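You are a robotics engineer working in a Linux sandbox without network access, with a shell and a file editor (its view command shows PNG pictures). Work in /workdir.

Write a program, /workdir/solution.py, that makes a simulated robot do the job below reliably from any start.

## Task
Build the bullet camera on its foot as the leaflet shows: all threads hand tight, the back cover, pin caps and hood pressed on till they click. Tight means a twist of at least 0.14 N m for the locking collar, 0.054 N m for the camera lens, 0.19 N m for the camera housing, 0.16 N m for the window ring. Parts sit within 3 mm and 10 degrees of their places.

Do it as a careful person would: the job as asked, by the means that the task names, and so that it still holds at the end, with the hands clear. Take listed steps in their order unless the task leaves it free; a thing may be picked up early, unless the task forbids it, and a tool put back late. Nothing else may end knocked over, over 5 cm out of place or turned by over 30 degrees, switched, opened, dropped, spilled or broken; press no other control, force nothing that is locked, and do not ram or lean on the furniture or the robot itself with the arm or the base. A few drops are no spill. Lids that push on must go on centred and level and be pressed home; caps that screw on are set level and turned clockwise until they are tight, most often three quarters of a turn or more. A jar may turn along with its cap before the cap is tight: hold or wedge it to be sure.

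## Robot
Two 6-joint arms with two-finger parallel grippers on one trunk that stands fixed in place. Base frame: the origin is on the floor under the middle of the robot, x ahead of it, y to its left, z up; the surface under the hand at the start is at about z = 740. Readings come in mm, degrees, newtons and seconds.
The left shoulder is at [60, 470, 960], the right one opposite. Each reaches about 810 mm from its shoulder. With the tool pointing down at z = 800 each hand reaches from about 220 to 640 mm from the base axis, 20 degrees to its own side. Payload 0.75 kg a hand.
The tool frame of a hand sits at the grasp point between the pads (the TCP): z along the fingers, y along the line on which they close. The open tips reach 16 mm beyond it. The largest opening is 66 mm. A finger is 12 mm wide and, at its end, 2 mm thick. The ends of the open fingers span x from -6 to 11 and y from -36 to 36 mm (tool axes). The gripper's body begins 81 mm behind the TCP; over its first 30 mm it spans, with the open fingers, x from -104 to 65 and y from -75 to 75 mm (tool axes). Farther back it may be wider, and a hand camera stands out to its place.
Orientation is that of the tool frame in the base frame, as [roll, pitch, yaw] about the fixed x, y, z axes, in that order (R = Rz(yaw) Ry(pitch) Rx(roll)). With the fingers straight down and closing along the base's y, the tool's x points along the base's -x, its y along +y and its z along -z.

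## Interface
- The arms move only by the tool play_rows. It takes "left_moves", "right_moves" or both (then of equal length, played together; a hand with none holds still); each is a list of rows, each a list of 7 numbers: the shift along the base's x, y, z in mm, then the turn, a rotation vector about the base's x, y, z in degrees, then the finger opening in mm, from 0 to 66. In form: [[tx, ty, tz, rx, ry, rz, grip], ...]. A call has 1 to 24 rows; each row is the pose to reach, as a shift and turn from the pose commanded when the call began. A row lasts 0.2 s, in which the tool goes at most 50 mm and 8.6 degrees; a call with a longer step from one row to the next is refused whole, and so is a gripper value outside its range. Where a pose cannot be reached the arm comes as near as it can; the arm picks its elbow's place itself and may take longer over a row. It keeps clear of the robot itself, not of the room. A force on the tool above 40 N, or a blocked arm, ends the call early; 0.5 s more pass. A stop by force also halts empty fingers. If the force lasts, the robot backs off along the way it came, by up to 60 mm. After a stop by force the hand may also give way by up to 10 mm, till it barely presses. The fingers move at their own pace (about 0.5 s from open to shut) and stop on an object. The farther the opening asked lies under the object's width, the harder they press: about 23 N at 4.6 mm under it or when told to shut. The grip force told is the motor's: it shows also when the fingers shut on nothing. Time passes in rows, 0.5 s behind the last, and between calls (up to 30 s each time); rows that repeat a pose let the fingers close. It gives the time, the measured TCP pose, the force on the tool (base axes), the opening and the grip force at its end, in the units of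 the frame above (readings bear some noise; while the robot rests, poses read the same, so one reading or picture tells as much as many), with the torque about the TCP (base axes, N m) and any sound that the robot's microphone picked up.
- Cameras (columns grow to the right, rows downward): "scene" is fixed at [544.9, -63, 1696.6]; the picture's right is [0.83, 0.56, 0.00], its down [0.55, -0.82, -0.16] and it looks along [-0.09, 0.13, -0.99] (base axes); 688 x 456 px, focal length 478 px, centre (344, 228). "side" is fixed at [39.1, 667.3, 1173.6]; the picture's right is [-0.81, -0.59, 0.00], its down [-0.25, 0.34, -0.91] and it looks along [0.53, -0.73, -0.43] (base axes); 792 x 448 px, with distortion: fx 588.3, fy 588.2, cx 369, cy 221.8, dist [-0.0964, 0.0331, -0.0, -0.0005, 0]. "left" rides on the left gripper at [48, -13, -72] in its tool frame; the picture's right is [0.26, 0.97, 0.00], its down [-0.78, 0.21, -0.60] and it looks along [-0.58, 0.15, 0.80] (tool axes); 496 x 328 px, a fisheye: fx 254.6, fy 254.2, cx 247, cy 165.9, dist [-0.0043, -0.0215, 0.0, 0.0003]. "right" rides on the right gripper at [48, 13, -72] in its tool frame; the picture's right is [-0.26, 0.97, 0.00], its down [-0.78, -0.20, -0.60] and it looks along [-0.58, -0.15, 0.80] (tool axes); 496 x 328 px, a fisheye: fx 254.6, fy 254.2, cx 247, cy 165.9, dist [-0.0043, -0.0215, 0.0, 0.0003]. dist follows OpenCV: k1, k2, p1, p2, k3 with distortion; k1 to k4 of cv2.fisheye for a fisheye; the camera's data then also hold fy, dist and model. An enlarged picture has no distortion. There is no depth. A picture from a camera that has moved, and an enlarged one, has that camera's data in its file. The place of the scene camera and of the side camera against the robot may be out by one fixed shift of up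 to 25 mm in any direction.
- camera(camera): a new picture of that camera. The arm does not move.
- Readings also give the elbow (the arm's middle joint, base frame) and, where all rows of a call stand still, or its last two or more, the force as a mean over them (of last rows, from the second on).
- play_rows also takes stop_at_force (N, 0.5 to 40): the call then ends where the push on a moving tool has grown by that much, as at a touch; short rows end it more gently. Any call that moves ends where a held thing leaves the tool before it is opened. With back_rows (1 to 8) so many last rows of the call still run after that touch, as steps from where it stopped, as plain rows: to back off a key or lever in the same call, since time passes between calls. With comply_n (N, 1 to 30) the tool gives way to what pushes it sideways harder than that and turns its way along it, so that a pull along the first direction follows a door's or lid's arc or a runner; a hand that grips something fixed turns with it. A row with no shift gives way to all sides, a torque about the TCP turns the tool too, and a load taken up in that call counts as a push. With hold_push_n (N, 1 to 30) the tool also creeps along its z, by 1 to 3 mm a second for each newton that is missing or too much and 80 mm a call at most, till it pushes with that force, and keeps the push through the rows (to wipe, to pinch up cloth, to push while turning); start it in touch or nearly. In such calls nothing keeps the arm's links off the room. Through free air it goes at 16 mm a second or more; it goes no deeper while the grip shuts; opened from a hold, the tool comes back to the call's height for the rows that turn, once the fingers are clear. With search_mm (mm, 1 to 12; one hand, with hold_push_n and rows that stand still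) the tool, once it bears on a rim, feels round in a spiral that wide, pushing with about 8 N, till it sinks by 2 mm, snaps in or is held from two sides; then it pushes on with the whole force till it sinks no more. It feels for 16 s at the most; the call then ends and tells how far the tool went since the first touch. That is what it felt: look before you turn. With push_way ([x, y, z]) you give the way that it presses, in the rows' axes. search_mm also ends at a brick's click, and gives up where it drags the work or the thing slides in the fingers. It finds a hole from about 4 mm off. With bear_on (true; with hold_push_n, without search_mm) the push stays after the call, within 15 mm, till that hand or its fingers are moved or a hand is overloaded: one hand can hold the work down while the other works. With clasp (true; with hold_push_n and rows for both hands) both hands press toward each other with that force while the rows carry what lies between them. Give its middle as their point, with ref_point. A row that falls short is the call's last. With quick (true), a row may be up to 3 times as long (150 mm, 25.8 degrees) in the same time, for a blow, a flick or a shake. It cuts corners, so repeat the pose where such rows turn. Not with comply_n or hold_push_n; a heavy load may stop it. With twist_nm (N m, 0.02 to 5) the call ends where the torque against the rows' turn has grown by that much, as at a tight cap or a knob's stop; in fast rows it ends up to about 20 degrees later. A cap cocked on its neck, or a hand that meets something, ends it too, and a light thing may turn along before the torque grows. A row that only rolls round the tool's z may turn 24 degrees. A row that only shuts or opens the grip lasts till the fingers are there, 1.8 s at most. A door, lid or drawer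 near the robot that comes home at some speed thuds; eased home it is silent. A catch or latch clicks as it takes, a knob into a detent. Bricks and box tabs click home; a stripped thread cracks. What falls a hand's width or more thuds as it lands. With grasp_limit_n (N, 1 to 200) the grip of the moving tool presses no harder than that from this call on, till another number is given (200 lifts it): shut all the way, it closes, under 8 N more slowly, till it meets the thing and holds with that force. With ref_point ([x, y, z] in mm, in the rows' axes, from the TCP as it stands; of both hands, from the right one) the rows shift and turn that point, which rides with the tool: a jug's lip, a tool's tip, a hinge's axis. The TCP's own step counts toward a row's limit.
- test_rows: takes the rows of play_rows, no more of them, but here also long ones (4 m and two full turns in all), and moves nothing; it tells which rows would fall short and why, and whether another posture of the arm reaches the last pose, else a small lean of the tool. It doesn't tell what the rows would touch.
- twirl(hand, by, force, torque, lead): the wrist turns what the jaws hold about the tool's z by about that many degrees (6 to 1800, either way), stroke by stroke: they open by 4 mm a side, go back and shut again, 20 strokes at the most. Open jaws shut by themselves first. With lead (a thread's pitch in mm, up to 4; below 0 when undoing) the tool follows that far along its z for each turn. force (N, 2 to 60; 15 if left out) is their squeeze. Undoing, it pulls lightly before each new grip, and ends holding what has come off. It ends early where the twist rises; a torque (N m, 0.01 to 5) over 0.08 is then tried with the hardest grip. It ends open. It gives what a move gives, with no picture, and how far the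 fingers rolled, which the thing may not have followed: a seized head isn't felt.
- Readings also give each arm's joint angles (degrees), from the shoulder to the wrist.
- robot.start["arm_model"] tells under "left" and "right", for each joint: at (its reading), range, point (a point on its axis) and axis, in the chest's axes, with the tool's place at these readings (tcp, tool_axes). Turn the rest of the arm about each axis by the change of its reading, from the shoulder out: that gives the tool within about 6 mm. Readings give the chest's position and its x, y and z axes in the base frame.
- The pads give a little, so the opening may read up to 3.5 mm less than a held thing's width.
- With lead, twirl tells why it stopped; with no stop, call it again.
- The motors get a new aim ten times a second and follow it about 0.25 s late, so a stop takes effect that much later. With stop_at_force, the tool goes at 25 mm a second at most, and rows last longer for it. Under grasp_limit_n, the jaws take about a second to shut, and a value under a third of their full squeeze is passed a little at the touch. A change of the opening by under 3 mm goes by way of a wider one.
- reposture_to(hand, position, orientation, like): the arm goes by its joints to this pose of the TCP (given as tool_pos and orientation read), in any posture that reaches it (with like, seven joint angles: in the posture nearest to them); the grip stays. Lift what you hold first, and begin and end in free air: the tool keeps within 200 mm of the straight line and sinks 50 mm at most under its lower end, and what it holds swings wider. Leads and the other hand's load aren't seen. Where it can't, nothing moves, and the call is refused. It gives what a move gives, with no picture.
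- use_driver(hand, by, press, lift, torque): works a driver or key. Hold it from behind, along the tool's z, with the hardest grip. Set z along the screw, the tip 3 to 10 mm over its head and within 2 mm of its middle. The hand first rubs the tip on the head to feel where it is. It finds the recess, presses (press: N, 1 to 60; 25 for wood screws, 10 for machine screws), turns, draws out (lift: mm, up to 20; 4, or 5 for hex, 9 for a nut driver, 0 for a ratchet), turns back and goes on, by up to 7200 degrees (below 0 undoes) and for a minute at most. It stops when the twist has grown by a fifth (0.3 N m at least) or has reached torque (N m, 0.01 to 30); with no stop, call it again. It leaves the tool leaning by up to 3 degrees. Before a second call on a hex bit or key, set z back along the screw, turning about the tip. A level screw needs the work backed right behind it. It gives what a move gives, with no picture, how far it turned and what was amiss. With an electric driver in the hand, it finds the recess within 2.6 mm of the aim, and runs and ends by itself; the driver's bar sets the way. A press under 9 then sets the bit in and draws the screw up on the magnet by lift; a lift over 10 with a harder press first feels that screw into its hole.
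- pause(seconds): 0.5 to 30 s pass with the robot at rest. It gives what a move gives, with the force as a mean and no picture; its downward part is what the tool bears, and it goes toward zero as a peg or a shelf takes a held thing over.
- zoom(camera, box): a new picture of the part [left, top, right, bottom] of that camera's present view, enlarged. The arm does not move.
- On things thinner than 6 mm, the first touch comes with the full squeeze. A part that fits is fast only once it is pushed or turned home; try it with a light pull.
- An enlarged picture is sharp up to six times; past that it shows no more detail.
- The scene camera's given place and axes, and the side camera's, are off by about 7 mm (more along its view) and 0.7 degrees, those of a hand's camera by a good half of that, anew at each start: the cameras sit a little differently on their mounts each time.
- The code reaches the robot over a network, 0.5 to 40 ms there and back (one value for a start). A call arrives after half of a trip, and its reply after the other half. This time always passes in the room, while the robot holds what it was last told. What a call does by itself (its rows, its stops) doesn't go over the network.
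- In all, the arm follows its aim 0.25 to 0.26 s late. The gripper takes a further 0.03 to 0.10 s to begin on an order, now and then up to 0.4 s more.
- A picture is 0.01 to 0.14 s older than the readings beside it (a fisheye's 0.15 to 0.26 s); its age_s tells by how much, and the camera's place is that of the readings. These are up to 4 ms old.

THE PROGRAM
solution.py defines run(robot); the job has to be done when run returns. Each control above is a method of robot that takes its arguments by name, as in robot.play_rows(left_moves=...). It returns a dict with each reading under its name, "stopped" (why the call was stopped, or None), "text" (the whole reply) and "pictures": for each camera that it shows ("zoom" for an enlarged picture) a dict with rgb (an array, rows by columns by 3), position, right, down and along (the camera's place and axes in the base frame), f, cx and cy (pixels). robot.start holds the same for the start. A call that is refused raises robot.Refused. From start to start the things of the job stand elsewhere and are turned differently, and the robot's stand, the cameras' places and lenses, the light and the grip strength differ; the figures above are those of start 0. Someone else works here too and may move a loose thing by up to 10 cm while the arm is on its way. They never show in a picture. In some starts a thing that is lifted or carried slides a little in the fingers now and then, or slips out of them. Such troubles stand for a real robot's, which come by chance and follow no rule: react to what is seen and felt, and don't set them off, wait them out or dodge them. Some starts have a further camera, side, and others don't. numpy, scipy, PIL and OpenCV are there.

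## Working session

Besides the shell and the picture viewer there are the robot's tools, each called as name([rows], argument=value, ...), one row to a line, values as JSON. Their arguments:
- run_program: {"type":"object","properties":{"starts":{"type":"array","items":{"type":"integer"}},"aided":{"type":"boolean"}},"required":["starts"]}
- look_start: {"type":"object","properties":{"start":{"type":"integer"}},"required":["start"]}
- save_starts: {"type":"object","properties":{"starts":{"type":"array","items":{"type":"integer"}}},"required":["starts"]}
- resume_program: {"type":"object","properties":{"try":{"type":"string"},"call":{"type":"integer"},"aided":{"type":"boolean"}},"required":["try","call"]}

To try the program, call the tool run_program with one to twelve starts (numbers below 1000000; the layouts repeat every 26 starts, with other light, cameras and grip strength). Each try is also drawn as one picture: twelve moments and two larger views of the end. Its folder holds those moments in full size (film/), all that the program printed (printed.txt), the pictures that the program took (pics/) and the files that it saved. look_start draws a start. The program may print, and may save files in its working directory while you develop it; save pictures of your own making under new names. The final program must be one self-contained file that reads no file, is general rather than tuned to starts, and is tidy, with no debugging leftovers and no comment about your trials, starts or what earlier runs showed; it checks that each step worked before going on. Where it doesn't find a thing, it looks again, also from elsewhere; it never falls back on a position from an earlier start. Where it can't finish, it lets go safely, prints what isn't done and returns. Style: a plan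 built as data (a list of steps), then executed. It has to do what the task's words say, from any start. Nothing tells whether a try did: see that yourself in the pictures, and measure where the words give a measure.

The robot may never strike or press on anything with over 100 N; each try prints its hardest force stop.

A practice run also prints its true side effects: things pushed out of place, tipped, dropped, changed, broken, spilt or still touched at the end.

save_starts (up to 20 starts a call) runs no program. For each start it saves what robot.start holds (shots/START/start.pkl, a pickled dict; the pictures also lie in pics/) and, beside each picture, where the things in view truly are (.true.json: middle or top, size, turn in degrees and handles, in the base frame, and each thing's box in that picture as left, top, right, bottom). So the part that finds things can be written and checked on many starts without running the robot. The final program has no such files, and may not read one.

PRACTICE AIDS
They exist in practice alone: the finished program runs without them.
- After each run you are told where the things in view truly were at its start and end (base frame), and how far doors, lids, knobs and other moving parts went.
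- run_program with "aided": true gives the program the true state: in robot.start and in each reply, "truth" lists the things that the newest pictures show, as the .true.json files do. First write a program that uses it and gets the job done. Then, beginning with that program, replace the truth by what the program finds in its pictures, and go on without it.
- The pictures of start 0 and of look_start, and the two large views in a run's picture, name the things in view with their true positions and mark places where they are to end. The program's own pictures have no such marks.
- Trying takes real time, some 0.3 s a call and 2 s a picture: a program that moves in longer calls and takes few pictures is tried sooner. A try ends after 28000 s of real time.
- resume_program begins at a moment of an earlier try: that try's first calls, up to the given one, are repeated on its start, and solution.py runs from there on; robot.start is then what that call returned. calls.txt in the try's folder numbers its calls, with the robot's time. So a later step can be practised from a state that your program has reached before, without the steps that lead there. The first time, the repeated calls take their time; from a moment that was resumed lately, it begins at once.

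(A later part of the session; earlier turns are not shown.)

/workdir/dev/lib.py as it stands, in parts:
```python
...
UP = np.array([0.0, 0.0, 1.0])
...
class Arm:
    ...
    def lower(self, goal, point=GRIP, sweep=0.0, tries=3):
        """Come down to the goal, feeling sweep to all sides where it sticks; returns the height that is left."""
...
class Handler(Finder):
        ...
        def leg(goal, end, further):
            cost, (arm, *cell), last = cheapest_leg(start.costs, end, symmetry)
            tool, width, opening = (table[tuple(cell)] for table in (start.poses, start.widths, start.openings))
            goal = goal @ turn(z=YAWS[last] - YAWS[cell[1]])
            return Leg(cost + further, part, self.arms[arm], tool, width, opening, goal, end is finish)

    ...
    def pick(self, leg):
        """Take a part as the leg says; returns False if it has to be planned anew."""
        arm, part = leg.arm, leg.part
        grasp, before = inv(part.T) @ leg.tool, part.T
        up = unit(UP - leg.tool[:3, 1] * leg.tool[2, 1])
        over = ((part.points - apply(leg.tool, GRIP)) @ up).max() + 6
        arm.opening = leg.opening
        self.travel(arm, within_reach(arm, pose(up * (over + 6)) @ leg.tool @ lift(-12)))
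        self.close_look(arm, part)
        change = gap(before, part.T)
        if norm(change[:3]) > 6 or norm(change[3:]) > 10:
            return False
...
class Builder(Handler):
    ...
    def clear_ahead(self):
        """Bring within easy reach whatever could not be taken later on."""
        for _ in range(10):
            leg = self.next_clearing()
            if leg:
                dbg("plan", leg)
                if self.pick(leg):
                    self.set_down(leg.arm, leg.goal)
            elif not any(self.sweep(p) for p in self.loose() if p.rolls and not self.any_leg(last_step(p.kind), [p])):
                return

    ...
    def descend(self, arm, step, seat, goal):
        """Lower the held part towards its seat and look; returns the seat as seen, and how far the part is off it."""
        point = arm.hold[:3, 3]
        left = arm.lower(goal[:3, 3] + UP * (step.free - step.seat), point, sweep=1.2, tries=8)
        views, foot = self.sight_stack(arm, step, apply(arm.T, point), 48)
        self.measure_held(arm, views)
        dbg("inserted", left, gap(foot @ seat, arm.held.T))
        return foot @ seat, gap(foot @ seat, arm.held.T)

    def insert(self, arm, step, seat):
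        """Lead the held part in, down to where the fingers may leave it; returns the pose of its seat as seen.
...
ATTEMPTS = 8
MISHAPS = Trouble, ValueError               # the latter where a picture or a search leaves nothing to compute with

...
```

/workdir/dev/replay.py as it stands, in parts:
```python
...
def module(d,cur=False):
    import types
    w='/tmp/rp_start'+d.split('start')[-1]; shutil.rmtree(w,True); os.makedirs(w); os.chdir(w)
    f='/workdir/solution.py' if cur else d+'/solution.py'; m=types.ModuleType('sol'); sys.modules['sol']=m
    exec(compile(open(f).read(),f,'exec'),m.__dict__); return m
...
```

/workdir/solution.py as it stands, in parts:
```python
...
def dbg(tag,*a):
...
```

```bash
cd /workdir && cat src/a_maths.py src/h_arm.py
```

```text
"""Build the bullet camera on its foot, in the order of the leaflet.

Lengths are in mm, angles in degrees, poses are 4 x 4 matrices.
"""
import contextlib
import functools
import itertools
import re
from dataclasses import dataclass

import cv2
import numpy as np
from scipy.spatial import ConvexHull
from scipy.spatial.distance import cdist
from scipy.spatial.transform import Rotation

cv2.setNumThreads(1)


# ---------------------------------------------------------------- poses

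UP = np.array([0.0, 0.0, 1.0])
norm = np.linalg.norm


def unit(v):
    v = np.asarray(v, float)
    return v / (norm(v, axis=-1, keepdims=True) + 1e-12)


def rot(vector):
    return cv2.Rodrigues(np.radians(np.asarray(vector, float)))[0]


def rotvec(R):
    return np.degrees(Rotation.from_matrix(R[:3, :3]).as_rotvec())


def pose(p=(0, 0, 0), R=None):
    T = np.eye(4)
    T[:3, 3] = p
    if R is not None:
        T[:3, :3] = R
    return T


def turn(x=0.0, y=0.0, z=0.0):
    return pose(R=rot([x, y, z]))


def lift(z):
    return pose((0, 0, z))


def inv(T):
    return pose(-T[:3, :3].T @ T[:3, 3], T[:3, :3].T)


def apply(T, points):
    return np.asarray(points, float) @ T[:3, :3].T + T[:3, 3]


def apply_all(poses, points):
    return points @ np.swapaxes(poses[..., :3, :3], -1, -2) + poses[..., None, :3, 3]


def nudged(T, step):
    """T shifted by step[:3] and turned about its own origin by step[3:], both in outer axes."""
    return pose(T[:3, 3] + step[:3], rot(step[3:]) @ T[:3, :3])


def gap(A, B):
    """The step that nudges A into B."""
    return np.r_[B[:3, 3] - A[:3, 3], rotvec(B[:3, :3] @ A[:3, :3].T)]


def swing(a, b):
    """The shortest turn that takes direction a to direction b."""
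    axis = np.cross(a, b)
    if norm(axis) < 1e-9:
        axis = np.cross(a, [0.6, 0.8, 0.0]) + np.cross(a, [0.0, 0.0, 0.1])
    return rot(unit(axis) * angle(a, b))


def angle(a, b):
    return float(np.degrees(np.arccos(np.clip(unit(a) @ unit(b), -1, 1))))


def yaw_of(T):
    return float(np.degrees(np.arctan2(T[1, 0] - T[0, 1], T[0, 0] + T[1, 1])))
# ---------------------------------------------------------------- one arm

PLAY = np.array([0.31, 0.88, 0.45, 0.14, 0.11, 0.29])   # how far friction lets each joint trail its aim
DROOP = np.array([0, 0.165, 0.19, 0.5, 0.5, 0])         # degrees of sag for each N m
GIVE = np.array([0.165, 0.165, 0.19, 0.5, 0.5, 1.0])
GRIND = np.array([7, 24, 9, 2, 2, 1.3])
SPREAD, DOUBT, EFFORT, LIMIT, SLACK, TWIST, UPRIGHT = 0.45, 0.1 * PLAY, 0.03, 0.07, 0.06, 0.05, 1.3
CHANCE = np.vstack([np.zeros(6), np.random.default_rng(0).normal(size=(400, 6))])


class Trouble(Exception):
    """A step did not work out."""


class Lost(Trouble):
    """A part is not where it was thought to be."""


class Arm:
    """Moves one arm in the kit's frame, allowing for the sag and the play of its joints."""

    def __init__(self, robot, hand, sounds):
        self.robot, self.hand, self.side = robot, hand, 1 if hand == "left" else -1
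        self.shoulder = pose((60, 470 * self.side, 960))
        self.sounds = sounds
        self.note(robot.start)
        self.lens = robot.start["pictures"][hand]
        self.mount0 = inv(self.read) @ inv(self.shoulder) @ camera_pose(self.lens)
        self.model = Calibration(self.side, self.shoulder, self.mount0)
        self.command = forward(self.q - self.sag(self.q), self.side)[0]
        self.steady = self.command          # the same, but left alone when the joints' leads are guessed anew
        self.park = inverse(inv(self.shoulder) @ tool_pose((330, 440 * self.side, 1020), 0, 0), self.side)
        self.opening = WIDEST
        self.held, self.hold = None, None   # the part in the fingers, and its pose in the tool's frame
        self.span = 0.0                     # how wide it is between them

    def ask(self, control, **arguments):
        try:
            return getattr(self.robot, control)(**arguments)
        except self.robot.Refused as refusal:
            raise Trouble(f"the robot refused: {refusal}") from None

    def note(self, reply):
        self.reply = reply
        self.sounds += re.findall("snap|pop", reply.get("heard") or "")
        R = Rotation.from_euler("xyz", self.reading("orientation"), degrees=True).as_matrix()
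        self.read = inv(self.shoulder) @ pose(self.reading("tool_pos"), R)
        self.q = inverse(self.read, self.side)
        self.joints = self.reading("joint angles")[[0, 1, 3, 4, 5, 6]]
        self.width = float(self.reading("grip_width"))

    def reading(self, name):
        return np.array(self.reply[f"{self.hand}_{name}"], float)

    def sag(self, q):
        return DROOP * loads(q, self.side)

    @property
    def T(self):
        return self.model.tool(self.q)

    @property
    def lead(self):
        """How far each joint's aim is ahead of the joint, its sag aside."""
        return inverse(self.command, self.side) - self.joints + self.sag(self.joints)

    def assume(self, lead):
        """Take these for the joints' leads, and the command that goes with them for the present one."""
        self.command = forward(self.joints - self.sag(self.joints) + lead, self.side)[0]

    def play(self, commands, **options):
        """Play commanded poses (from the shoulder) as rows."""
        poses = []
        for A, B in zip([self.command, *commands], commands):
            step = gap(A, B)
            count = int(max(norm(step[:3]) / 48, norm(step[3:]) / 8.3)) + 1
            poses += [nudged(A, step * (i + 1) / count) for i in range(count)]
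        for first in range(0, len(poses), 24):
            rows = [[*map(float, gap(self.command, T)), float(self.opening)] for T in poses[first:first + 24]]
            self.note(self.ask("play_rows", **{f"{self.hand}_moves": rows}, **options))
            self.steady = nudged(self.steady, np.array(rows[-1][:6]))
            self.command = poses[first:first + 24][-1]
            if self.reply["stopped"]:
                self.assume(np.zeros(6))
                self.steady = self.command
            if self.held and (self.width < self.span - 5 or "left the tool" in (self.reply["stopped"] or "")):
                part, self.held = self.held, None
                raise Lost(f"the {part.kind} left the fingers")
            if self.reply["stopped"] and not re.search("torque|twist", self.reply["stopped"]):
                raise Trouble(f"the {self.hand} arm was stopped")

    def shift(self, *steps, **options):
        """Rows that only shift, each given from the present command in the kit's axes."""
        self.play([pose(self.model.base[:3, :3].T @ step) @ self.command for step in steps], **options)

    def grip(self, opening, **options):
        self.opening = opening
        self.play([self.command], **options)

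    def close(self, squeeze):
        """Shut the fingers; an arm that is still being pulled upwards would rise as they touch."""
        self.opening = 0
        self.play([self.command if self.lead[1] > 0 else self.bearing(self.q, 0.6)], grasp_limit_n=squeeze)

    def take(self, part, span):
        """Note that the fingers have shut on a part, and so have centred it and squared it to themselves."""
        sides = span == KINDS[part.kind].width
        middle = lift(KINDS[part.kind].height if sides else length(part.kind) / 2)
        T = inv(self.T) @ part.T @ middle
        square = swing(T[:3, 2], T[:3, 2] * ((1, 0, 1) if sides else (0, 1, 0)))
        self.held, self.span, self.hold = part, span, pose(T[:3, 3] * (1, 0, 1), square @ T[:3, :3]) @ inv(middle)

    def aims(self, path, lead, start):
        """Commands that take the joints along a path, each pulled through its play; and the last leads."""
        aims = []
        for before, q in zip([start, *path], path):
            lead = np.clip(lead + 6 * (q - before), -PLAY, PLAY)
            aims.append(q - self.sag(q) + lead)
        return list(forward(np.array(aims), self.side)[0]), lead

    def follow(self, path, pace=1.0):
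        """Go through free air along a path of joint readings, gathering speed and losing it gently."""
        path = np.array([self.q, *path])
        dense = np.vstack([np.linspace(a, b, 12, endpoint=False) for a, b in zip(path, path[1:])] + [path[-1:]])
        poses = forward(dense, self.side)[0]
        steps = np.array([gap(A, B) for A, B in zip(poses, poses[1:])])
        lengths = np.maximum(norm(steps[:, :3], axis=1) / 34, norm(steps[:, 3:], axis=1) / 6.5)
        way = np.r_[0, np.cumsum(lengths + 1e-9)]
        count = int(np.ceil(way[-1] / pace)) + 2
        speed = np.minimum(np.minimum(np.arange(1, count + 1), np.arange(count, 0, -1)), 3)
        marks = np.cumsum(speed) / speed.sum() * way[-1]
        rows = np.stack([np.interp(marks, way, joint) for joint in dense.T], 1)
        commands, lead = self.aims(list(rows), np.clip(self.lead, -PLAY, PLAY), self.q)
        commands[-2] = commands[-2] @ turn(z=2 * self.side * np.copysign(1, lead[5]))  # too small a last turn is ignored
        self.play(commands)
        self.assume(np.where(np.abs(lead) < PLAY, np.clip(self.lead, -PLAY, PLAY), lead))

    def glide(self, goal, pace=1.0):
        """Go through free air on a straight line."""
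        start = self.T
        step = gap(start, goal)
        count = int(norm(step[:3]) / 8) + 1
        self.follow([self.model.joints(nudged(start, step * (i + 1) / count)) for i in range(count)], pace)

    def miss(self, goal, point=GRIP):
        return goal - apply(self.T, point)

    def nudge(self, goal, point=GRIP, band=(-0.5, 0.5), free=True, touching=False):
        """One small shift, chosen so that with the joints' play a point of the tool comes nearest the goal.

        Any height within the band round the goal will do. In free air the joints' answer corrects their
        leads; in touch, what they have beyond their play is taken to bear on the work.
        """
        T, axes, places = forward(self.q, self.side)
        moves = np.radians(np.cross(axes, apply(T, point) - places)) @ self.model.base[:3, :3].T
        per_mm = np.linalg.inv(np.c_[moves, axes])[:3]
        lead = np.clip(self.lead, -PLAY, PLAY) if touching else self.lead
        leads = lead + SPREAD * (CHANCE[:32, :3] @ per_mm) + CHANCE[32:64] * DOUBT
        miss = self.miss(goal, point) - UP * ((self.lead - lead) @ moves)[2]
        wanted = miss + UP * np.clip(-miss[2], *band)
        ways = np.array(list(itertools.product((-1, 0, 1), repeat=3)))
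        seeds = (ways * (PLAY[:3] + np.abs(wanted @ per_mm)[:3]) - lead[:3]) @ np.linalg.inv(per_mm[:, :3])
        for spread in (2, 1.2, 0.6, 0.25):
            shifts = (seeds[:, None] + spread * CHANCE[:400 // len(seeds), :3] * (1, 1, 2)).reshape(-1, 3)
            pulled = leads + (shifts @ per_mm)[:, None]
            moved = pulled - np.clip(pulled, -PLAY, PLAY)
            off = moved @ moves - miss
            off[..., 2] = UPRIGHT * (off[..., 2] - np.clip(off[..., 2], *band))
            costs = (np.square(off).sum(2) + EFFORT * np.square(moved).sum(2)).mean(1)
            costs += TWIST * np.square((moved @ axes).mean(1)).sum(1)
            costs += SLACK * np.square(np.minimum(pulled[..., 1].mean(1) - PLAY[1] + 0.2, 0))
            seeds = shifts[np.argsort(costs)[:max(1, len(seeds) // 4)]]
        before = self.joints
        self.shift(seeds[0], seeds[0])
        if free:
            self.recall_leads(self.joints - before)
        return self.miss(goal, point)

    def recall_leads(self, moved):
        """In free air, a joint that has just moved trails its aim by its play, and none trails it by more."""
        likely = np.where(np.abs(moved) > 0.15, np.sign(moved) * PLAY, np.clip(self.lead, -PLAY, PLAY))
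        self.assume(likely + np.clip(0.65 * (self.lead - likely), -LIMIT, LIMIT))

    def settle(self, goal, point=GRIP, across=0.4, band=(-1, 1), tries=14):
        """Nudge till the point is that near the goal sideways, and within the band in height."""
        for i in range(tries + 1):
            miss = self.miss(goal, point)
            if norm(miss[:2]) < across * (1 + 0.06 * i) and band[0] - 0.03 * i < -miss[2] < band[1] + 0.03 * i:
                dbg("settled", i, -miss)
                return True
            if i < tries:
                self.nudge(goal, point, np.add(band, (0.5, -0.5)))
        dbg("unsettled", -miss)
        return False

    def lower(self, goal, point=GRIP, sweep=0.0, tries=3):
        """Come down to the goal, feeling sweep to all sides where it sticks; returns the height that is left."""
        left, stalls = -self.miss(goal, point)[2], 0
        across = np.degrees(np.arctan2(*self.T[1::-1, 1]))
        top = lowest = left
        for i in range(int(left / 1.2) + 2 * tries + 2):
            if left < 0.7 or stalls > tries:
                break
            aside = sweep * rot(UP * (across + 160 * stalls))[:, 0] * (stalls > 0)
            depth = 1.3 + 1.5 * stalls / tries if stalls else min(left, 2.5)
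            before, joints = left, self.joints
            self.nudge(goal + aside + UP * (left - depth), point, (-1, 0), free=False, touching=stalls > 0)
            left = -self.miss(goal, point)[2]
            starting = i < 4 and left > top - 0.8
            if starting or left > lowest + 0.7 or before - left > depth + 0.5:
                self.recall_leads(self.joints - joints)
            dbg("lower", stalls, -self.miss(goal, point), self.reading("force"))
            stalls = 0 if starting or lowest - left > 0.35 + 0.2 * (stalls > 0) else stalls + 1
            lowest = min(lowest, left)
        return left

    def bearing(self, q, force, point=GRIP):
        """The command under which the arm stays at q and pushes down with that force."""
        T, axes, places = forward(q, self.side)
        torque = (axes * np.cross(apply(T, point) - places, -0.001 * force * UP)).sum(1)
        return forward(q - self.sag(q) + GIVE * torque + PLAY * np.tanh(torque / (0.02 * GRIND)), self.side)[0]

    def view(self, around=None, size=40.0):
        """A picture of the hand's camera, enlarged round a point of the kit's frame if one is given."""
        if around is None:
            picture = self.ask("camera", camera=self.hand)["pictures"][self.hand]
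        else:
            lens = self.lens
            point = apply(inv(self.T @ self.model.mount), around)
            limits = np.array(lens["rgb"].shape[1::-1])
            half = float(np.clip(lens["f"] * size / norm(point), 28, limits.min() / 2))
            middle = np.clip(project(lens, point), half, limits - half)
            box = [float(v) for v in (*(middle - half), *(middle + half))]
            picture = self.ask("zoom", camera=self.hand, box=box)["pictures"]["zoom"]
        self.read = inv(self.shoulder) @ camera_pose(picture) @ inv(self.mount0)
        self.q = inverse(self.read, self.side)
        view = View(picture, self.T @ self.model.mount, [(gripper_shape(round(self.width + bool(self.held)), 0.6), self.T)])
        view.q, view.width = self.q, self.width
        return view

    def skeleton(self, q):
        """Points along the forearm and in the gripper, at each of these joint readings."""
        T, _, places = forward(q, self.side)
        forearm = np.linspace(places[..., 2, :], places[..., 3, :], 6, axis=-2)
        return apply(self.model.base, np.concatenate([forearm, apply_all(T, GRIPPER_CORE)], -2))

    def sight_fingers(self):
        """Learn from the fingers' edges how the camera sits on the gripper."""
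        view = self.view(apply(self.T, (0, 0, -2)), 50)
        view.screens, shape, found = [], finger_edges(self.width), []
        for shift in itertools.product((-6, 0, 6), (-6, 0, 6), (-12, -6, 0, 6, 12)):
            view.T = self.mount0 @ pose(shift)
            found.append(locate(view, shape, np.diag(Calibration.SPREAD[18:]) ** 2, 14, (12, 9, 6, 4, 3, 2.5, 2, 2)))
        best = max(found, key=lambda f: f.share)
        dbg("fingers", self.hand, best.share, gap(self.mount0, best.T))
        if best.share > 0.8:
            self.model.mounts_seen.append((best.T, best.weight / 2))
            self.model.learn()
```

```bash
cd /workdir && cat dev/exp.py dev/x_f.py dev/chk.py; grep -n "dbg(" src/*.py | cut -c1-170
```

```text
# ---- dev helpers
import pickle,sys,time,traceback
np.set_printoptions(linewidth=200,suppress=True,precision=2)
G={}
NAME={'sealing ring':'seal','power board':'power','sensor board':'sensor','infrared board':'infrared','short spacer':'spacer','locking collar':'collar','back cover':'cover','camera lens':'lens','pin cap':'cap','camera housing':'housing','window ring':'window','sun hood':'hood'}
def log(*a):
    with open('log.txt','a') as f: print(*[round(float(x),2) if isinstance(x,float) else x for x in a],file=f)
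_n=[0]
def snap(view,items,name='',others=()):
    im=np.ascontiguousarray(view.rgb.copy())
    for k,(s,T) in enumerate(items):
        p,t,g=view.edges_of(s,T,[o for j,o in enumerate(items) if j!=k]+list(others))
        if not len(p): continue
        u,n=view.normals(apply(T,p),t@T[:3,:3].T); o,c=view.offsets(u,n,2)
        for q,oo,cc in zip(u,o,c):
            cv2.circle(im,(int(round(q[0]*8)),int(round(q[1]*8))),5,(0,255,0) if cc>0 and abs(oo)<1.3 else (255,0,255),-1,cv2.LINE_AA,3)
    if not hasattr(view,'num'):
        _n[0]+=1; view.num=_n[0]; view.name=name
        with open('views.pkl','ab') as f: pickle.dump((_n[0],name,dict(view.lens,rgb=cv2.imencode('.jpg',view.rgb,[1,97])[1]),view.T,getattr(view,'q',None),getattr(view,'width',None),[T for s,T in view.screens],[(p.kind,p.T,p.fitted) for p in G['b'].parts] if 'b' in G else []),f)
    cv2.imwrite(f'v{view.num:03d}_{view.name}.jpg',im[...,::-1],[1,90])
    return view.num
def truth_of(reply,K):
    out=[]
    for t in reply.get('truth',[]):
        if t['name'] in NAME:
            n=NAME[t['name']]; out.append((n,pose(np.array(t['centre'])-K-UP*t['size'][2]/2)@turn(z=t['yaw']+90),t['tilt']))
    return out
def tru(kind,near):
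    b=G['b']
    if b.K is None: return ''
    L=[(norm(T[:3,3]-near),'%.0f %.0f %.1f y%.0f t%d'%(*T[:3,3],yaw_of(T),t)) for n,T,t in truth_of({'truth':b.robot.truths},b.K) if n==kind]
    return 'TRUE '+min(L)[1] if L else ''
def dbg(tag,*a):
    b=G.get('b')
    if a and isinstance(a[-1],list) and a[-1] and isinstance(a[-1][0],View):
        what,f,T,views=a; shape=SHAPES[what] if isinstance(what,str) else what; ns=[]
        for view,sh in zip(views,f.shifts):
            view.items=getattr(view,'items',[])+[(shape,f.T if tag=='stack' else pose(sh)@f.T)]; ns.append(snap(view,view.items,tag))
        log(f'{tag} v{ns[0]}',what if isinstance(what,str) else '','%.2f/%d'%(f.share,f.count),gap(T,f.T).round(1),'at',f.T[:3,3].round(1),'tilt %.1f'%angle(f.T[:3,2],UP),tru(what,f.T[:3,3]) if isinstance(what,str) else f.shifts[-1].round(1))
    elif tag=='plan':
        l=a[0]; G_=inv(l.part.T)@l.tool; log('plan',l.part.kind,l.part.middle.round(),'tilt %.0f'%angle(l.part.T[:3,2],UP),'cost %.1f'%l.cost,l.arm.hand,'lean %.0f grasp %.0f'%(angle(l.tool[:3,2],-UP),angle(G_[:3,2],-UP)*np.sign(-G_[2,0])),'w',l.width,l.opening,'LAST' if l.last else 'to %s t%.0f'%(l.goal[:3,3].round(),angle(l.goal[:3,2],UP)),'t',b.robot.last.get('time'))
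    elif tag=='found':
        for p in a: log('found',p.kind,'q%.2f'%p.quality,p.middle.round(),'t%.0f y%.0f'%(angle(p.T[:3,2],UP),yaw_of(p.T)),tru(p.kind,p.T[:3,3]))
    else: log(tag,*[tru(x.kind,x.T[:3,3]) if isinstance(x,Part) else x for x in a])
def kit_origin(robot):
    if 'truth' not in robot.start: return None
    return np.array([t for t in robot.start['truth'] if t['name']=='sensor board'][0]['centre'])-[395,255,763]+[530,20,750.]
def lean(r): return {**{k:v for k,v in r.items() if k not in('pictures','text')},'pictures':{c:{k:v for k,v in p.items() if k!='rgb'} for c,p in (r.get('pictures') or {}).items()}}
class Spy:
    def __init__(s,robot): s.r=robot; s.start=s.last=robot.start; s.Refused=robot.Refused; s.n=0; s.truths=list(robot.start.get('truth',[])); pickle.dump(lean(robot.start),open('start.pkl','wb'))
    def __getattr__(s,name):
        def call(**kw):
            r=getattr(s.r,name)(**kw); s.n+=1; s.last={**s.last,**r}
            if r.get('truth'):
                new=r['truth']; many=('short spacer','pin cap')
                s.truths=new+[t for t in s.truths if not any(u['name']==t['name'] and (t['name'] not in many or norm(np.subtract(u['centre'],t['centre']))<6) for u in new)][:40]
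            if r.get('heard'): log('HEARD',r['heard'])
            if r.get('stopped'): log('STOPPED',r['stopped'])
            with open('calls.pkl','ab') as f: pickle.dump((s.n,name,kw,lean(r)),f)
            return r
        return call
def _ck():
    import types
    m=types.ModuleType('ck'); sys.modules['ck']=m
    for n,c in list(globals().items()):
        if isinstance(c,type) and c.__module__ in(__name__,'ck'):
            c.__module__='ck'; setattr(m,n,c)
def save(b,tag):
    _ck(); r=b.robot; b.calls=r.n; b.robot=None
    for a in b.arms: a.robot=None
    pickle.dump(b,open(f'ck_{tag}.pkl','wb')); b.robot=r
    for a in b.arms: a.robot=r
    log('CHECKPOINT',tag,'call',r.n,'t',r.last.get('time'))
def restore(robot,f):
    _ck(); b=pickle.load(open('/workdir/runs/'+f,'rb')); b.robot=robot; robot.n=getattr(b,'calls',0); G['b']=b
    for a in b.arms: a.robot=robot
    b.site=getattr(b,'site',pose())
    return b
def run(robot):
    try: run2(Spy(robot))
    except Exception: log(traceback.format_exc())
import os,resource
START=int(os.getcwd().split('start')[-1])
SUB={}; DEFAULT=range(16)
def run2(robot):
    b=Builder(robot); b.robot=robot; G['b']=b; b.K=kit_origin(robot); t0=time.time(); i=0
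    def stamp(*a): log('=====',*a,'t',robot.last.get('time'),'call',robot.n,'cpu %.0f real %.0f rss %d'%(time.process_time(),time.time()-t0,resource.getrusage(0).ru_maxrss/1000))
    try:
        stamp(-1,'survey'); b.take_stock(); log('missing',b.missing())
        for i in SUB.get(START,DEFAULT):
            stamp(i,PLAN[i].kind); carry_out(b,PLAN[i])
        log('DONE')
    except Trouble as e: log('GAVE UP',e)
    leave(b,PLAN[i]); stamp(99,'end')
"""chk.py [file]: undefined globals, unknown attributes, unused definitions"""
import ast,sys,builtins,dis,types,re
f=sys.argv[1] if len(sys.argv)>1 else '/workdir/dev/lib.py'
src=open(f).read(); m=types.ModuleType('m'); sys.modules['m']=m; code=compile(src,f,'exec'); exec(code,m.__dict__)
def walk(c):
    yield c
    for k in c.co_consts:
        if isinstance(k,types.CodeType): yield from walk(k)
for c in walk(code):
    for i in dis.get_instructions(c):
        if i.opname=='LOAD_GLOBAL' and i.argval not in m.__dict__ and not hasattr(builtins,i.argval) and i.argval!='dbg': print('UNDEFINED',i.argval,'in',c.co_name)
tree=ast.parse(src); stored={n.attr for n in ast.walk(tree) if isinstance(n,ast.Attribute) and isinstance(n.ctx,ast.Store)}
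for v in m.__dict__.values():
    if isinstance(v,type) and v.__module__=='m': stored|=set(dir(v))|set(getattr(v,'__annotations__',{}))
for n in ast.walk(tree):
    if isinstance(n,ast.Attribute) and isinstance(n.value,ast.Name) and n.value.id in('self','arm','part','step','leg','other','builder','view','found','strokes','terrain') and n.attr not in stored and not hasattr([],n.attr): print('ATTR',n.value.id,n.attr,n.lineno)
names=[n.name for n in ast.walk(tree) if isinstance(n,(ast.FunctionDef,ast.ClassDef))]+[k for k in m.__dict__ if k.isupper()]
for n in names:
    if len(re.findall(r'\b'+n+r'\b',src))<2 and not n.startswith('__'): print('UNUSED',n)
src/h_arm.py:189:                dbg("settled", i, -miss)
src/h_arm.py:193:        dbg("unsettled", -miss)
src/h_arm.py:212:            dbg("lower", stalls, -self.miss(goal, point), self.reading("force"))
src/h_arm.py:255:        dbg("fingers", self.hand, best.share, gap(self.mount0, best.T))
src/k1_bench.py:76:        dbg("sight", arm.hand, best.share, best.count, gap(believed, best.T))
src/k2_finding.py:85:            dbg("inspected", part.kind, Fit(part.T, part.quality, 0, None, np.zeros((2, 3))), part.T, views)
src/k2_finding.py:104:            dbg("checked", part.kind, quality)
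src/k2_finding.py:110:            dbg("found", *found)
src/k3_handling.py:101:            dbg("seen", part.kind, Fit(T, quality, 0, None, np.zeros((1, 3))), part.T, [view])
src/k3_handling.py:137:            dbg("closed", arm.width, -arm.miss(point))
src/k3_handling.py:166:        dbg("sweep", arm.hand, costs[hand, best], way, arm.model.joints(tool))
src/k3_handling.py:177:            dbg("swept", distance, apply(arm.T, tip), arm.reading("force"))
src/k3_handling.py:189:        dbg("held", part.kind, found, part.T, views)
src/l_fitting.py:66:                dbg("swing", False, i, 0, -arm.miss(point), self.trims[i], arm.width, arm.reading("moment")[2])
src/l_fitting.py:79:            dbg("swing", True, i, int(bool(arm.reply["stopped"])), -miss, self.trims[i], arm.width, twist)
src/l_fitting.py:132:        dbg("stack", shape, found, parts[-1].T, views)
src/l_fitting.py:154:        dbg("placed", part.kind, found, part.T, views)
src/l_fitting.py:220:                dbg("plan", leg)
src/l_fitting.py:234:            if leg: dbg("plan", leg)
src/l_fitting.py:265:        dbg("inserted", left, gap(foot @ seat, arm.held.T))
src/l_fitting.py:302:                dbg("press", force, -arm.miss(goal, point), arm.reading("force"), self.sounds)
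src/l_fitting.py:351:        dbg("strokes", arm.hand, strokes.tilt, strokes.yaws[0], strokes.yaws[-1])
src/l_fitting.py:363:            dbg("thread", left, idle, strokes.resisted)
src/m_plan.py:41:            dbg("TROUBLE", trouble, traceback.format_exc() if isinstance(trouble, ValueError) else "")
```

```bash
cd /workdir && cat > /tmp/e2.py <<'E'
import sys; sys.path.insert(0,'dev'); from ed import *
f='src/l_fitting.py'
sub(f,'''                dbg("plan", leg)
                if self.pick(leg):''','''                if self.pick(leg):''')
sub(f,'''            if leg: dbg("plan", leg)
''','')
sub(f,'''        left = arm.lower(goal[:3, 3] + UP * (step.free - step.seat), point, sweep=1.2, tries=8)
''','''        arm.lower(goal[:3, 3] + UP * (step.free - step.seat), point, sweep=1.2, tries=8)
''')
sub(f,'dbg("inserted", left, gap','dbg("inserted", gap')
f='src/k3_handling.py'
sub(f,'''        arm, part = leg.arm, leg.part
        grasp, before''','''        dbg("plan", leg)
        arm, part = leg.arm, leg.part
        grasp, before''')
f='src/m_plan.py'
sub(f,'''MISHAPS = Trouble, ValueError               # the latter where a picture or a search leaves nothing to compute with''',
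'''MISHAPS = Trouble, ValueError, IndexError   # the latter two where a picture or a search leaves nothing to compute with''')
sub(f,'if isinstance(trouble, ValueError) else ""','if not isinstance(trouble, Trouble) else ""')
E
python /tmp/e2.py
cat > dev/build.py <<'E'
import sys,glob,os,re
src=sorted(glob.glob('/workdir/src/*.py'))
def cat(files): return '\n\n'.join(open(f).read().rstrip()+'\n' for f in files)
lib=[f for f in src if not os.path.basename(f).startswith('z_')]
open('/workdir/dev/lib.py','w').write(cat(lib))
if len(sys.argv)>1:
    if sys.argv[1]=='final':
        text=re.sub(r'(?m)^ *dbg\(.*\)\n','',cat(src)); assert 'dbg' not in text
        open(sys.argv[2] if len(sys.argv)>2 else '/workdir/solution.py','w').write(text)
    else: open('/workdir/solution.py','w').write(cat(lib+sys.argv[1:]))
E
python dev/build.py final /tmp/final.py && python dev/chk.py /tmp/final.py; wc /tmp/final.py; awk 'length>130' /tmp/final.py | wc -l; awk 'length>120' /tmp/final.py | wc -l; python -m pyflakes /tmp/final.py 2>&1 | head
```

```text
  2463  15869 123225 /tmp/final.py
9
44
python3.13: No module named pyflakes
```

```bash
cd /workdir && cat src/b_shapes.py src/c_parts.py
```

```text
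# ---------------------------------------------------------------- shapes

class Shape:
    """A rigid shape: turned profiles and convex blocks, with points along its edges.

    An edge point holds its place, its tangent, the normals of the two faces that meet there,
    whether it shows as a crease (and not only as an outline), and a tag.
    """

    def __init__(self, step=1.5):
        self.step = step
        self.bands = np.zeros((0, 6))       # x, y, r0, z0, r1, z1
        self.walls = []                     # x, y, r, z0, z1, tag
        self.blocks = []                    # planes n . p + d <= 0
        self.facets = []                    # the blocks' triangles
        self.edges = np.zeros((0, 14))
        self.tags = []

    def _tag(self, name):
        self.tags.append(name)
        return len(self.tags) - 1

    def _add(self, points, tangent, face_a, face_b, crease, name):
        columns = [np.broadcast_to(v, points.shape) for v in (points, tangent, face_a, face_b)]
        marks = np.tile([crease, self._tag(name)], (len(points), 1))
        self.edges = np.vstack([self.edges, np.hstack(columns + [marks])])

    def circle(self, r, z, at=(0, 0), faces=((0, 1), (0, 1)), crease=True):
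        count = int(np.clip(2 * np.pi * r / self.step, 16, 120))
        a = np.arange(count) * 2 * np.pi / count
        out = np.c_[np.cos(a), np.sin(a), 0 * a]
        self._add(out * r + [*at, z], np.cross(UP, out), *(out * n[0] + UP * n[1] for n in faces),
                  crease, f"circle {r} {z} {at}")
        return self

    def ring(self, r, *heights):
        """Lines that run round a wall."""
        for z in heights:
            self.circle(r, z, faces=((1, 0), (1, 0)))
        return self

    def line(self, a, b, faces=(UP, UP), crease=True):
        a, b = np.array(a, float), np.array(b, float)
        count = int(np.clip(norm(b - a) / self.step, 3, 100))
        t = (np.arange(count) + 0.5)[:, None] / count
        self._add(a + t * (b - a), unit(b - a), *faces, crease, f"line {a} {b}")
        return self

    def lathe(self, profile, at=(0, 0)):
        """A turned solid. The corners (r, z[, mark]) go up the outside and down the inside.

        The mark "crease" makes a corner show from all sides, "hidden" keeps it and the wall above
        it out of the edges.
        """
        corners = np.array([c[:2] for c in profile], float)
        ahead = np.roll(corners, -1, axis=0)
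        normals = unit(np.c_[ahead[:, 1] - corners[:, 1], corners[:, 0] - ahead[:, 0]])
        for i, ((r, z), (r1, z1)) in enumerate(zip(corners, ahead)):
            mark = profile[i][2:]
            if r > 0 or r1 > 0:
                self.bands = np.vstack([self.bands, [*at, r, z, r1, z1]])
            if "hidden" in mark:
                continue
            if r > 0.5:
                self.circle(r, z, at, (normals[i - 1], normals[i]), "crease" in mark)
            if r == r1 and z1 > z + 1.4:
                self.walls.append((*at, r, z, z1, self._tag(f"wall {r} {z} {at}")))
        return self

    def block(self, corners):
        hull = ConvexHull(np.array(corners, float))
        self.blocks.append(np.unique(hull.equations.round(6), axis=0))
        self.facets.append(hull.points[hull.simplices])
        return self

    def box(self, x, y, z, crease=True, edges=True):
        spans = np.array([sorted(x), sorted(y), sorted(z)], float)
        self.block(list(itertools.product(*spans)))
        for axis, i, j in itertools.product(range(3 if edges else 0), (0, 1), (0, 1)):
            u, v = (axis + 1) % 3, (axis + 2) % 3
            ends = np.zeros((2, 3))
            ends[:, axis], ends[:, u], ends[:, v] = spans[axis], spans[u, i], spans[v, j]
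            self.line(*ends, (np.eye(3)[u] * (2 * i - 1), np.eye(3)[v] * (2 * j - 1)), crease)
        return self

    def include(self, other, T):
        """Take in another shape, which stands upright at T."""
        first = len(self.tags)
        self.tags += other.tags
        e = other.edges
        turned = [e[:, i:i + 3] @ T[:3, :3].T for i in (3, 6, 9)]
        self.edges = np.vstack([self.edges, np.hstack([apply(T, e[:, :3]), *turned, e[:, 12:] + (0, first)])])
        for x, y, r0, z0, r1, z1 in other.bands:
            x, y, z = apply(T, (x, y, 0))
            self.bands = np.vstack([self.bands, (x, y, r0, z0 + z, r1, z1 + z)])
        for x, y, r, z0, z1, tag in other.walls:
            x, y, z = apply(T, (x, y, 0))
            self.walls.append((x, y, r, z0 + z, z1 + z, tag + first))
        self.blocks += [planes @ inv(T) for planes in other.blocks]
        return self

    def surface(self, step, blocks=slice(None)):
        """Points all over the shape, about step apart."""
        points = [np.zeros((0, 3))]
        for x, y, r0, z0, r1, z1 in self.bands:
            for r, z in np.linspace((r0, z0), (r1, z1), int(np.hypot(r1 - r0, z1 - z0) / step) + 2):
                a = np.linspace(0, 2 * np.pi, int(2 * np.pi * r / step) + 4, endpoint=False)
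                points.append(np.c_[x + r * np.cos(a), y + r * np.sin(a), z + 0 * a])
        for a, b, c in itertools.chain(*self.facets[blocks]):
            count = int(max(norm(b - a), norm(c - a), norm(c - b)) / step) + 1
            u, v = np.array([(i, j) for i in range(count + 1) for j in range(count + 1 - i)]).T[..., None] / count
            points.append(a + u * (b - a) + v * (c - a))
        points = np.vstack(points)
        return points[np.unique(np.round(points / (0.6 * step)), axis=0, return_index=True)[1]]

    def outline(self, eye):
        """The edge points that face the eye: places, tangents, outward directions and tags."""
        e = self.edges
        sight = unit(eye - e[:, :3])
        a, b = (sight * e[:, 6:9]).sum(1), (sight * e[:, 9:12]).sum(1)
        front, back = np.maximum(a, b), np.minimum(a, b)
        e = e[(front > 0.08) & ((back < 0) | (e[:, 12] > 0))]
        parts = [np.c_[e[:, :6], unit(e[:, 6:9] + e[:, 9:12]), e[:, 13]]]
        for x, y, r, z0, z1, tag in self.walls:
            d = eye[:2] - (x, y)
            if norm(d) < max(1.1 * r, 0.12 * abs(eye[2] - z0)):
                continue
            count = int(max(2, (z1 - z0) / self.step))
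            rows = np.zeros((2, count, 10))
            for row, side in zip(rows, (-1, 1)):
                a = np.arctan2(d[1], d[0]) + side * np.arccos(r / norm(d))
                row[:] = (x + r * np.cos(a), y + r * np.sin(a), 0, 0, 0, 1, np.cos(a), np.sin(a), 0, tag)
                row[:, 2] = z0 + (z1 - z0) * (np.arange(count) + 0.5) / count
            parts.append(rows.reshape(-1, 10))
        rows = np.vstack(parts)
        return rows[:, :3], rows[:, 3:6], rows[:, 6:9], rows[:, 9].astype(int)

    def hides(self, points, eye):
        """Which of the points this shape hides from the eye."""
        ray = eye - points
        hidden = np.zeros(len(points), bool)
        if len(self.bands):
            x, y, r0, z0, r1, z1 = self.bands.T
            px, py, pz = points[:, :1] - x, points[:, 1:2] - y, points[:, 2:]
            dx, dy, dz = ray[:, :1], ray[:, 1:2], ray[:, 2:] + 1e-9
            flat = z0 == z1
            t = (z0 - pz) / dz
            r = np.hypot(px + t * dx, py + t * dy)
            hit = flat & (t > 0) & (t < 1) & ((r - r0) * (r - r1) < 0)
            slope = (r1 - r0) / np.where(flat, 1, z1 - z0)
            pr, dr = r0 + slope * (pz - z0), slope * dz
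            a, b, c = dx * dx + dy * dy - dr * dr + 1e-9, px * dx + py * dy - pr * dr, px * px + py * py - pr * pr
            square = b * b - a * c
            for side in (-1, 1):
                t = (side * np.sqrt(np.abs(square)) - b) / a
                z = pz + t * dz
                hit |= (square > 0) & (t > 0) & (t < 1) & ((z - z0) * (z - z1) < 0)
            hidden |= hit.any(1)
        for planes in self.blocks:
            height, rate = points @ planes[:, :3].T + planes[:, 3], ray @ planes[:, :3].T + 1e-9
            t = -height / rate
            enter, leave = np.where(rate < 0, t, 0).max(1), np.where(rate > 0, t, 1).min(1)
            hidden |= np.maximum(enter, 0) < np.minimum(leave, 1)
        return hidden
# ---------------------------------------------------------------- the kit
# A part's frame has z along its axis, from its lowest face up. The kit's frame lies on the mat
# under the foot, with x towards the leaflet.

CREASE, HIDDEN = "crease", "hidden"
PINS = ((0, -17), (0, 17))
MAT = (-210, 110), (-300, 300)
TABLE = -10.0
SEAM = 20.2                                 # where a thin line runs round the housing


def tube(r, z0, z1, bore=0.0, mark=()):
    return [(bore, z0), (r, z0), (r, z1, *mark), (bore, z1, *mark)]


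def foot_shape():
    s = Shape().box((-28, 28), (-28, 28), (0, 7), edges=False)
    s.lathe([(0, 7), (12, 7), (12, 29.7), (9.9, 30, HIDDEN), (9.9, 40.5, HIDDEN), (9.4, 42, CREASE), (0, 42)])
    corners = [(4.3, 6.3, 42), (-4.3, 6.3, 42), (-4.3, -6.3, 42), (4.3, -6.3, 42)]
    for i, at in enumerate(itertools.product((-20, 20), repeat=2)):
        s.circle(2.25, 7.2, at).line(corners[i - 1], corners[i])
    return s


def cover_shape():
    s = Shape().box((-4, 4), (-6, 6), (0, 25))
    s.lathe([(0, 25), (27.8, 25), (27.8, 25.3, HIDDEN), (28, 25.4), (28, 30, CREASE), (24.7, 30, HIDDEN), (24.7, 39), (23, 41), (0, 41)])
    for at in PINS:
        s.lathe([(0, 41), (1.5, 41), (1.5, 73.5), (0.5, 76), (0, 76)], at)
    return s


def board_shape():
    s = Shape().lathe(tube(22.3, 0, 1.6))
    for at in PINS:
        s.circle(1.95, 1.6, at)
    return s


def power_shape():
    s = board_shape().box((-9, 9), (-7, 7), (1.6, 10.1))
    for x in (-5.7, 5.7):
        s.line((x, -7, 10.3), (x, 7, 10.3))
    return s


def infrared_shape():
    s = board_shape().lathe([(9, 1.6), (12, 1.6, CREASE), (12, 8.6, CREASE), (9, 8.6, CREASE)])
    for a in np.radians([middle + off for middle in (0, 180) for off in (-50, -25, 0, 25, 50)]):
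        s.lathe([(*corner, HIDDEN) for corner in tube(2.5, 1.6, 7)], (17 * np.cos(a), 17 * np.sin(a)))
    return s


def hood_shape():
    s = Shape().lathe([(28.7, 0), (31.25, 0), (31.25, 28.5), (25.65, 28.5, CREASE), (25.65, 26.3), (28.7, 26.3, HIDDEN)])
    arc = np.radians(np.linspace(-84, 84, 9))
    rim = np.c_[np.cos(arc), np.sin(arc), 0 * arc]
    top = 32.8, 40.3, 44.3, 46.6, 47.2, 46.6, 44.3, 40.3, 32.8
    for i in range(8):
        s.block([r * rim[j] + UP * z for r in (28.9, 31.2) for j in (i, i + 1) for z in (28.5, top[j] - 0.1)])
        for r, side in ((31.4, 1), (28.7, -1)):
            s.line(*(r * rim[j] + UP * top[j] for j in (i, i + 1)), (side * unit(rim[i] + rim[i + 1]), UP))
    return s


def kit_shape():
    s = Shape(2.5).box(*MAT, (TABLE, 0), edges=False)
    corners = [(MAT[0][i], MAT[1][j], 0) for i, j in ((0, 0), (1, 0), (1, 1), (0, 1))]
    for i in range(4):
        s.line(corners[i - 1], corners[i])
    for (x, y), (a, b), height in NESTS:
        s.box((x - a, x + a), (y - b, y + b), (0, height))
    for y in (223, 247):
        s.box((14, 76), (y - 3, y + 3), (0, 8))
    return s


def stands_shape():
    s = Shape()
    for kind in BOARDS:
        s.lathe(tube(20, 0, 8), STANDS[kind][:2])
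    return s


HOLES = Shape(0.5).circle(1.95, 1.6, PINS[0]).circle(1.95, 1.6, PINS[1])
BOARDS = ("power", "sensor", "infrared")
STANDS = {"seal": (45, 231, 8), "power": (-45, 235, 8), "sensor": (-135, 235, 8), "infrared": (-135, 155, 8)}
NESTS = (((0, 0), (36.5, 36.5), 7.2), ((20, 125), (10.2, 12.2), 14.0), ((-75, -85), (12.2, 12.2), 5.2))

SHAPES = {
    "kit": kit_shape(),
    "stands": stands_shape(),
    "foot": foot_shape(),
    "collar": Shape().lathe([(10.3, 0), (14.9, 0), (14.9, 12, CREASE), (10.3, 12, CREASE)]),
    "cover": cover_shape(),
    "seal": Shape().lathe(tube(28, 0, 4, 25.2)),
    "power": power_shape(),
    "sensor": board_shape().lathe([(6.3, 1.6), (9, 1.6, CREASE), (9, 9.6, CREASE), (7.1, 10, CREASE)]),
    "infrared": infrared_shape(),
    "spacer": Shape(0.8).lathe([(1.95, 0), (4.65, 0), (4.65, 10.7, CREASE), (2.6, 11, HIDDEN), (1.95, 10.3, CREASE)]),
    "cap": Shape(0.8).lathe([(0, 0), (4.45, 0), (4.45, 11.1, CREASE), (3.6, 12), (0, 12)]).ring(4.45, 8.5)
    .circle(1.95, 0, faces=((0, -1), (0, -1))),
    "lens": Shape(1).lathe([(0, 0), (5.9, 0), (5.9, 6, HIDDEN), (8, 6), (8, 25), (7, 26), (0, 26)]).ring(8.1, 13.2, 14.4),
    "housing": Shape(2).lathe([(25, 0), (28, 0), (28, 53.4, CREASE), (27.4, 54), (26, 54, HIDDEN), (25, 53, CREASE)]),
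    "window": Shape().lathe([(0, 0), (24.5, 0), (24.5, 7, HIDDEN), (28, 7), (28, 15.5, CREASE), (27.5, 16),
                             (21.2, 16, CREASE), (21.2, 14, CREASE), (0, 14)]),
    "hood": hood_shape(),
}
```

```bash
cd /workdir
python dev/build.py dev/exp.py dev/x_f.py && python dev/chk.py && rm -rf /tmp/src_042 && cp -r src /tmp/src_042 && df -h /workdir | tail -1 && du -sh runs
```

```text
UNDEFINED traceback in carry_out
UNUSED Builder
UNUSED carry_out
UNUSED take_stock
/dev/vda        252G  7.9G   74G  10% /
6.1G	runs
```

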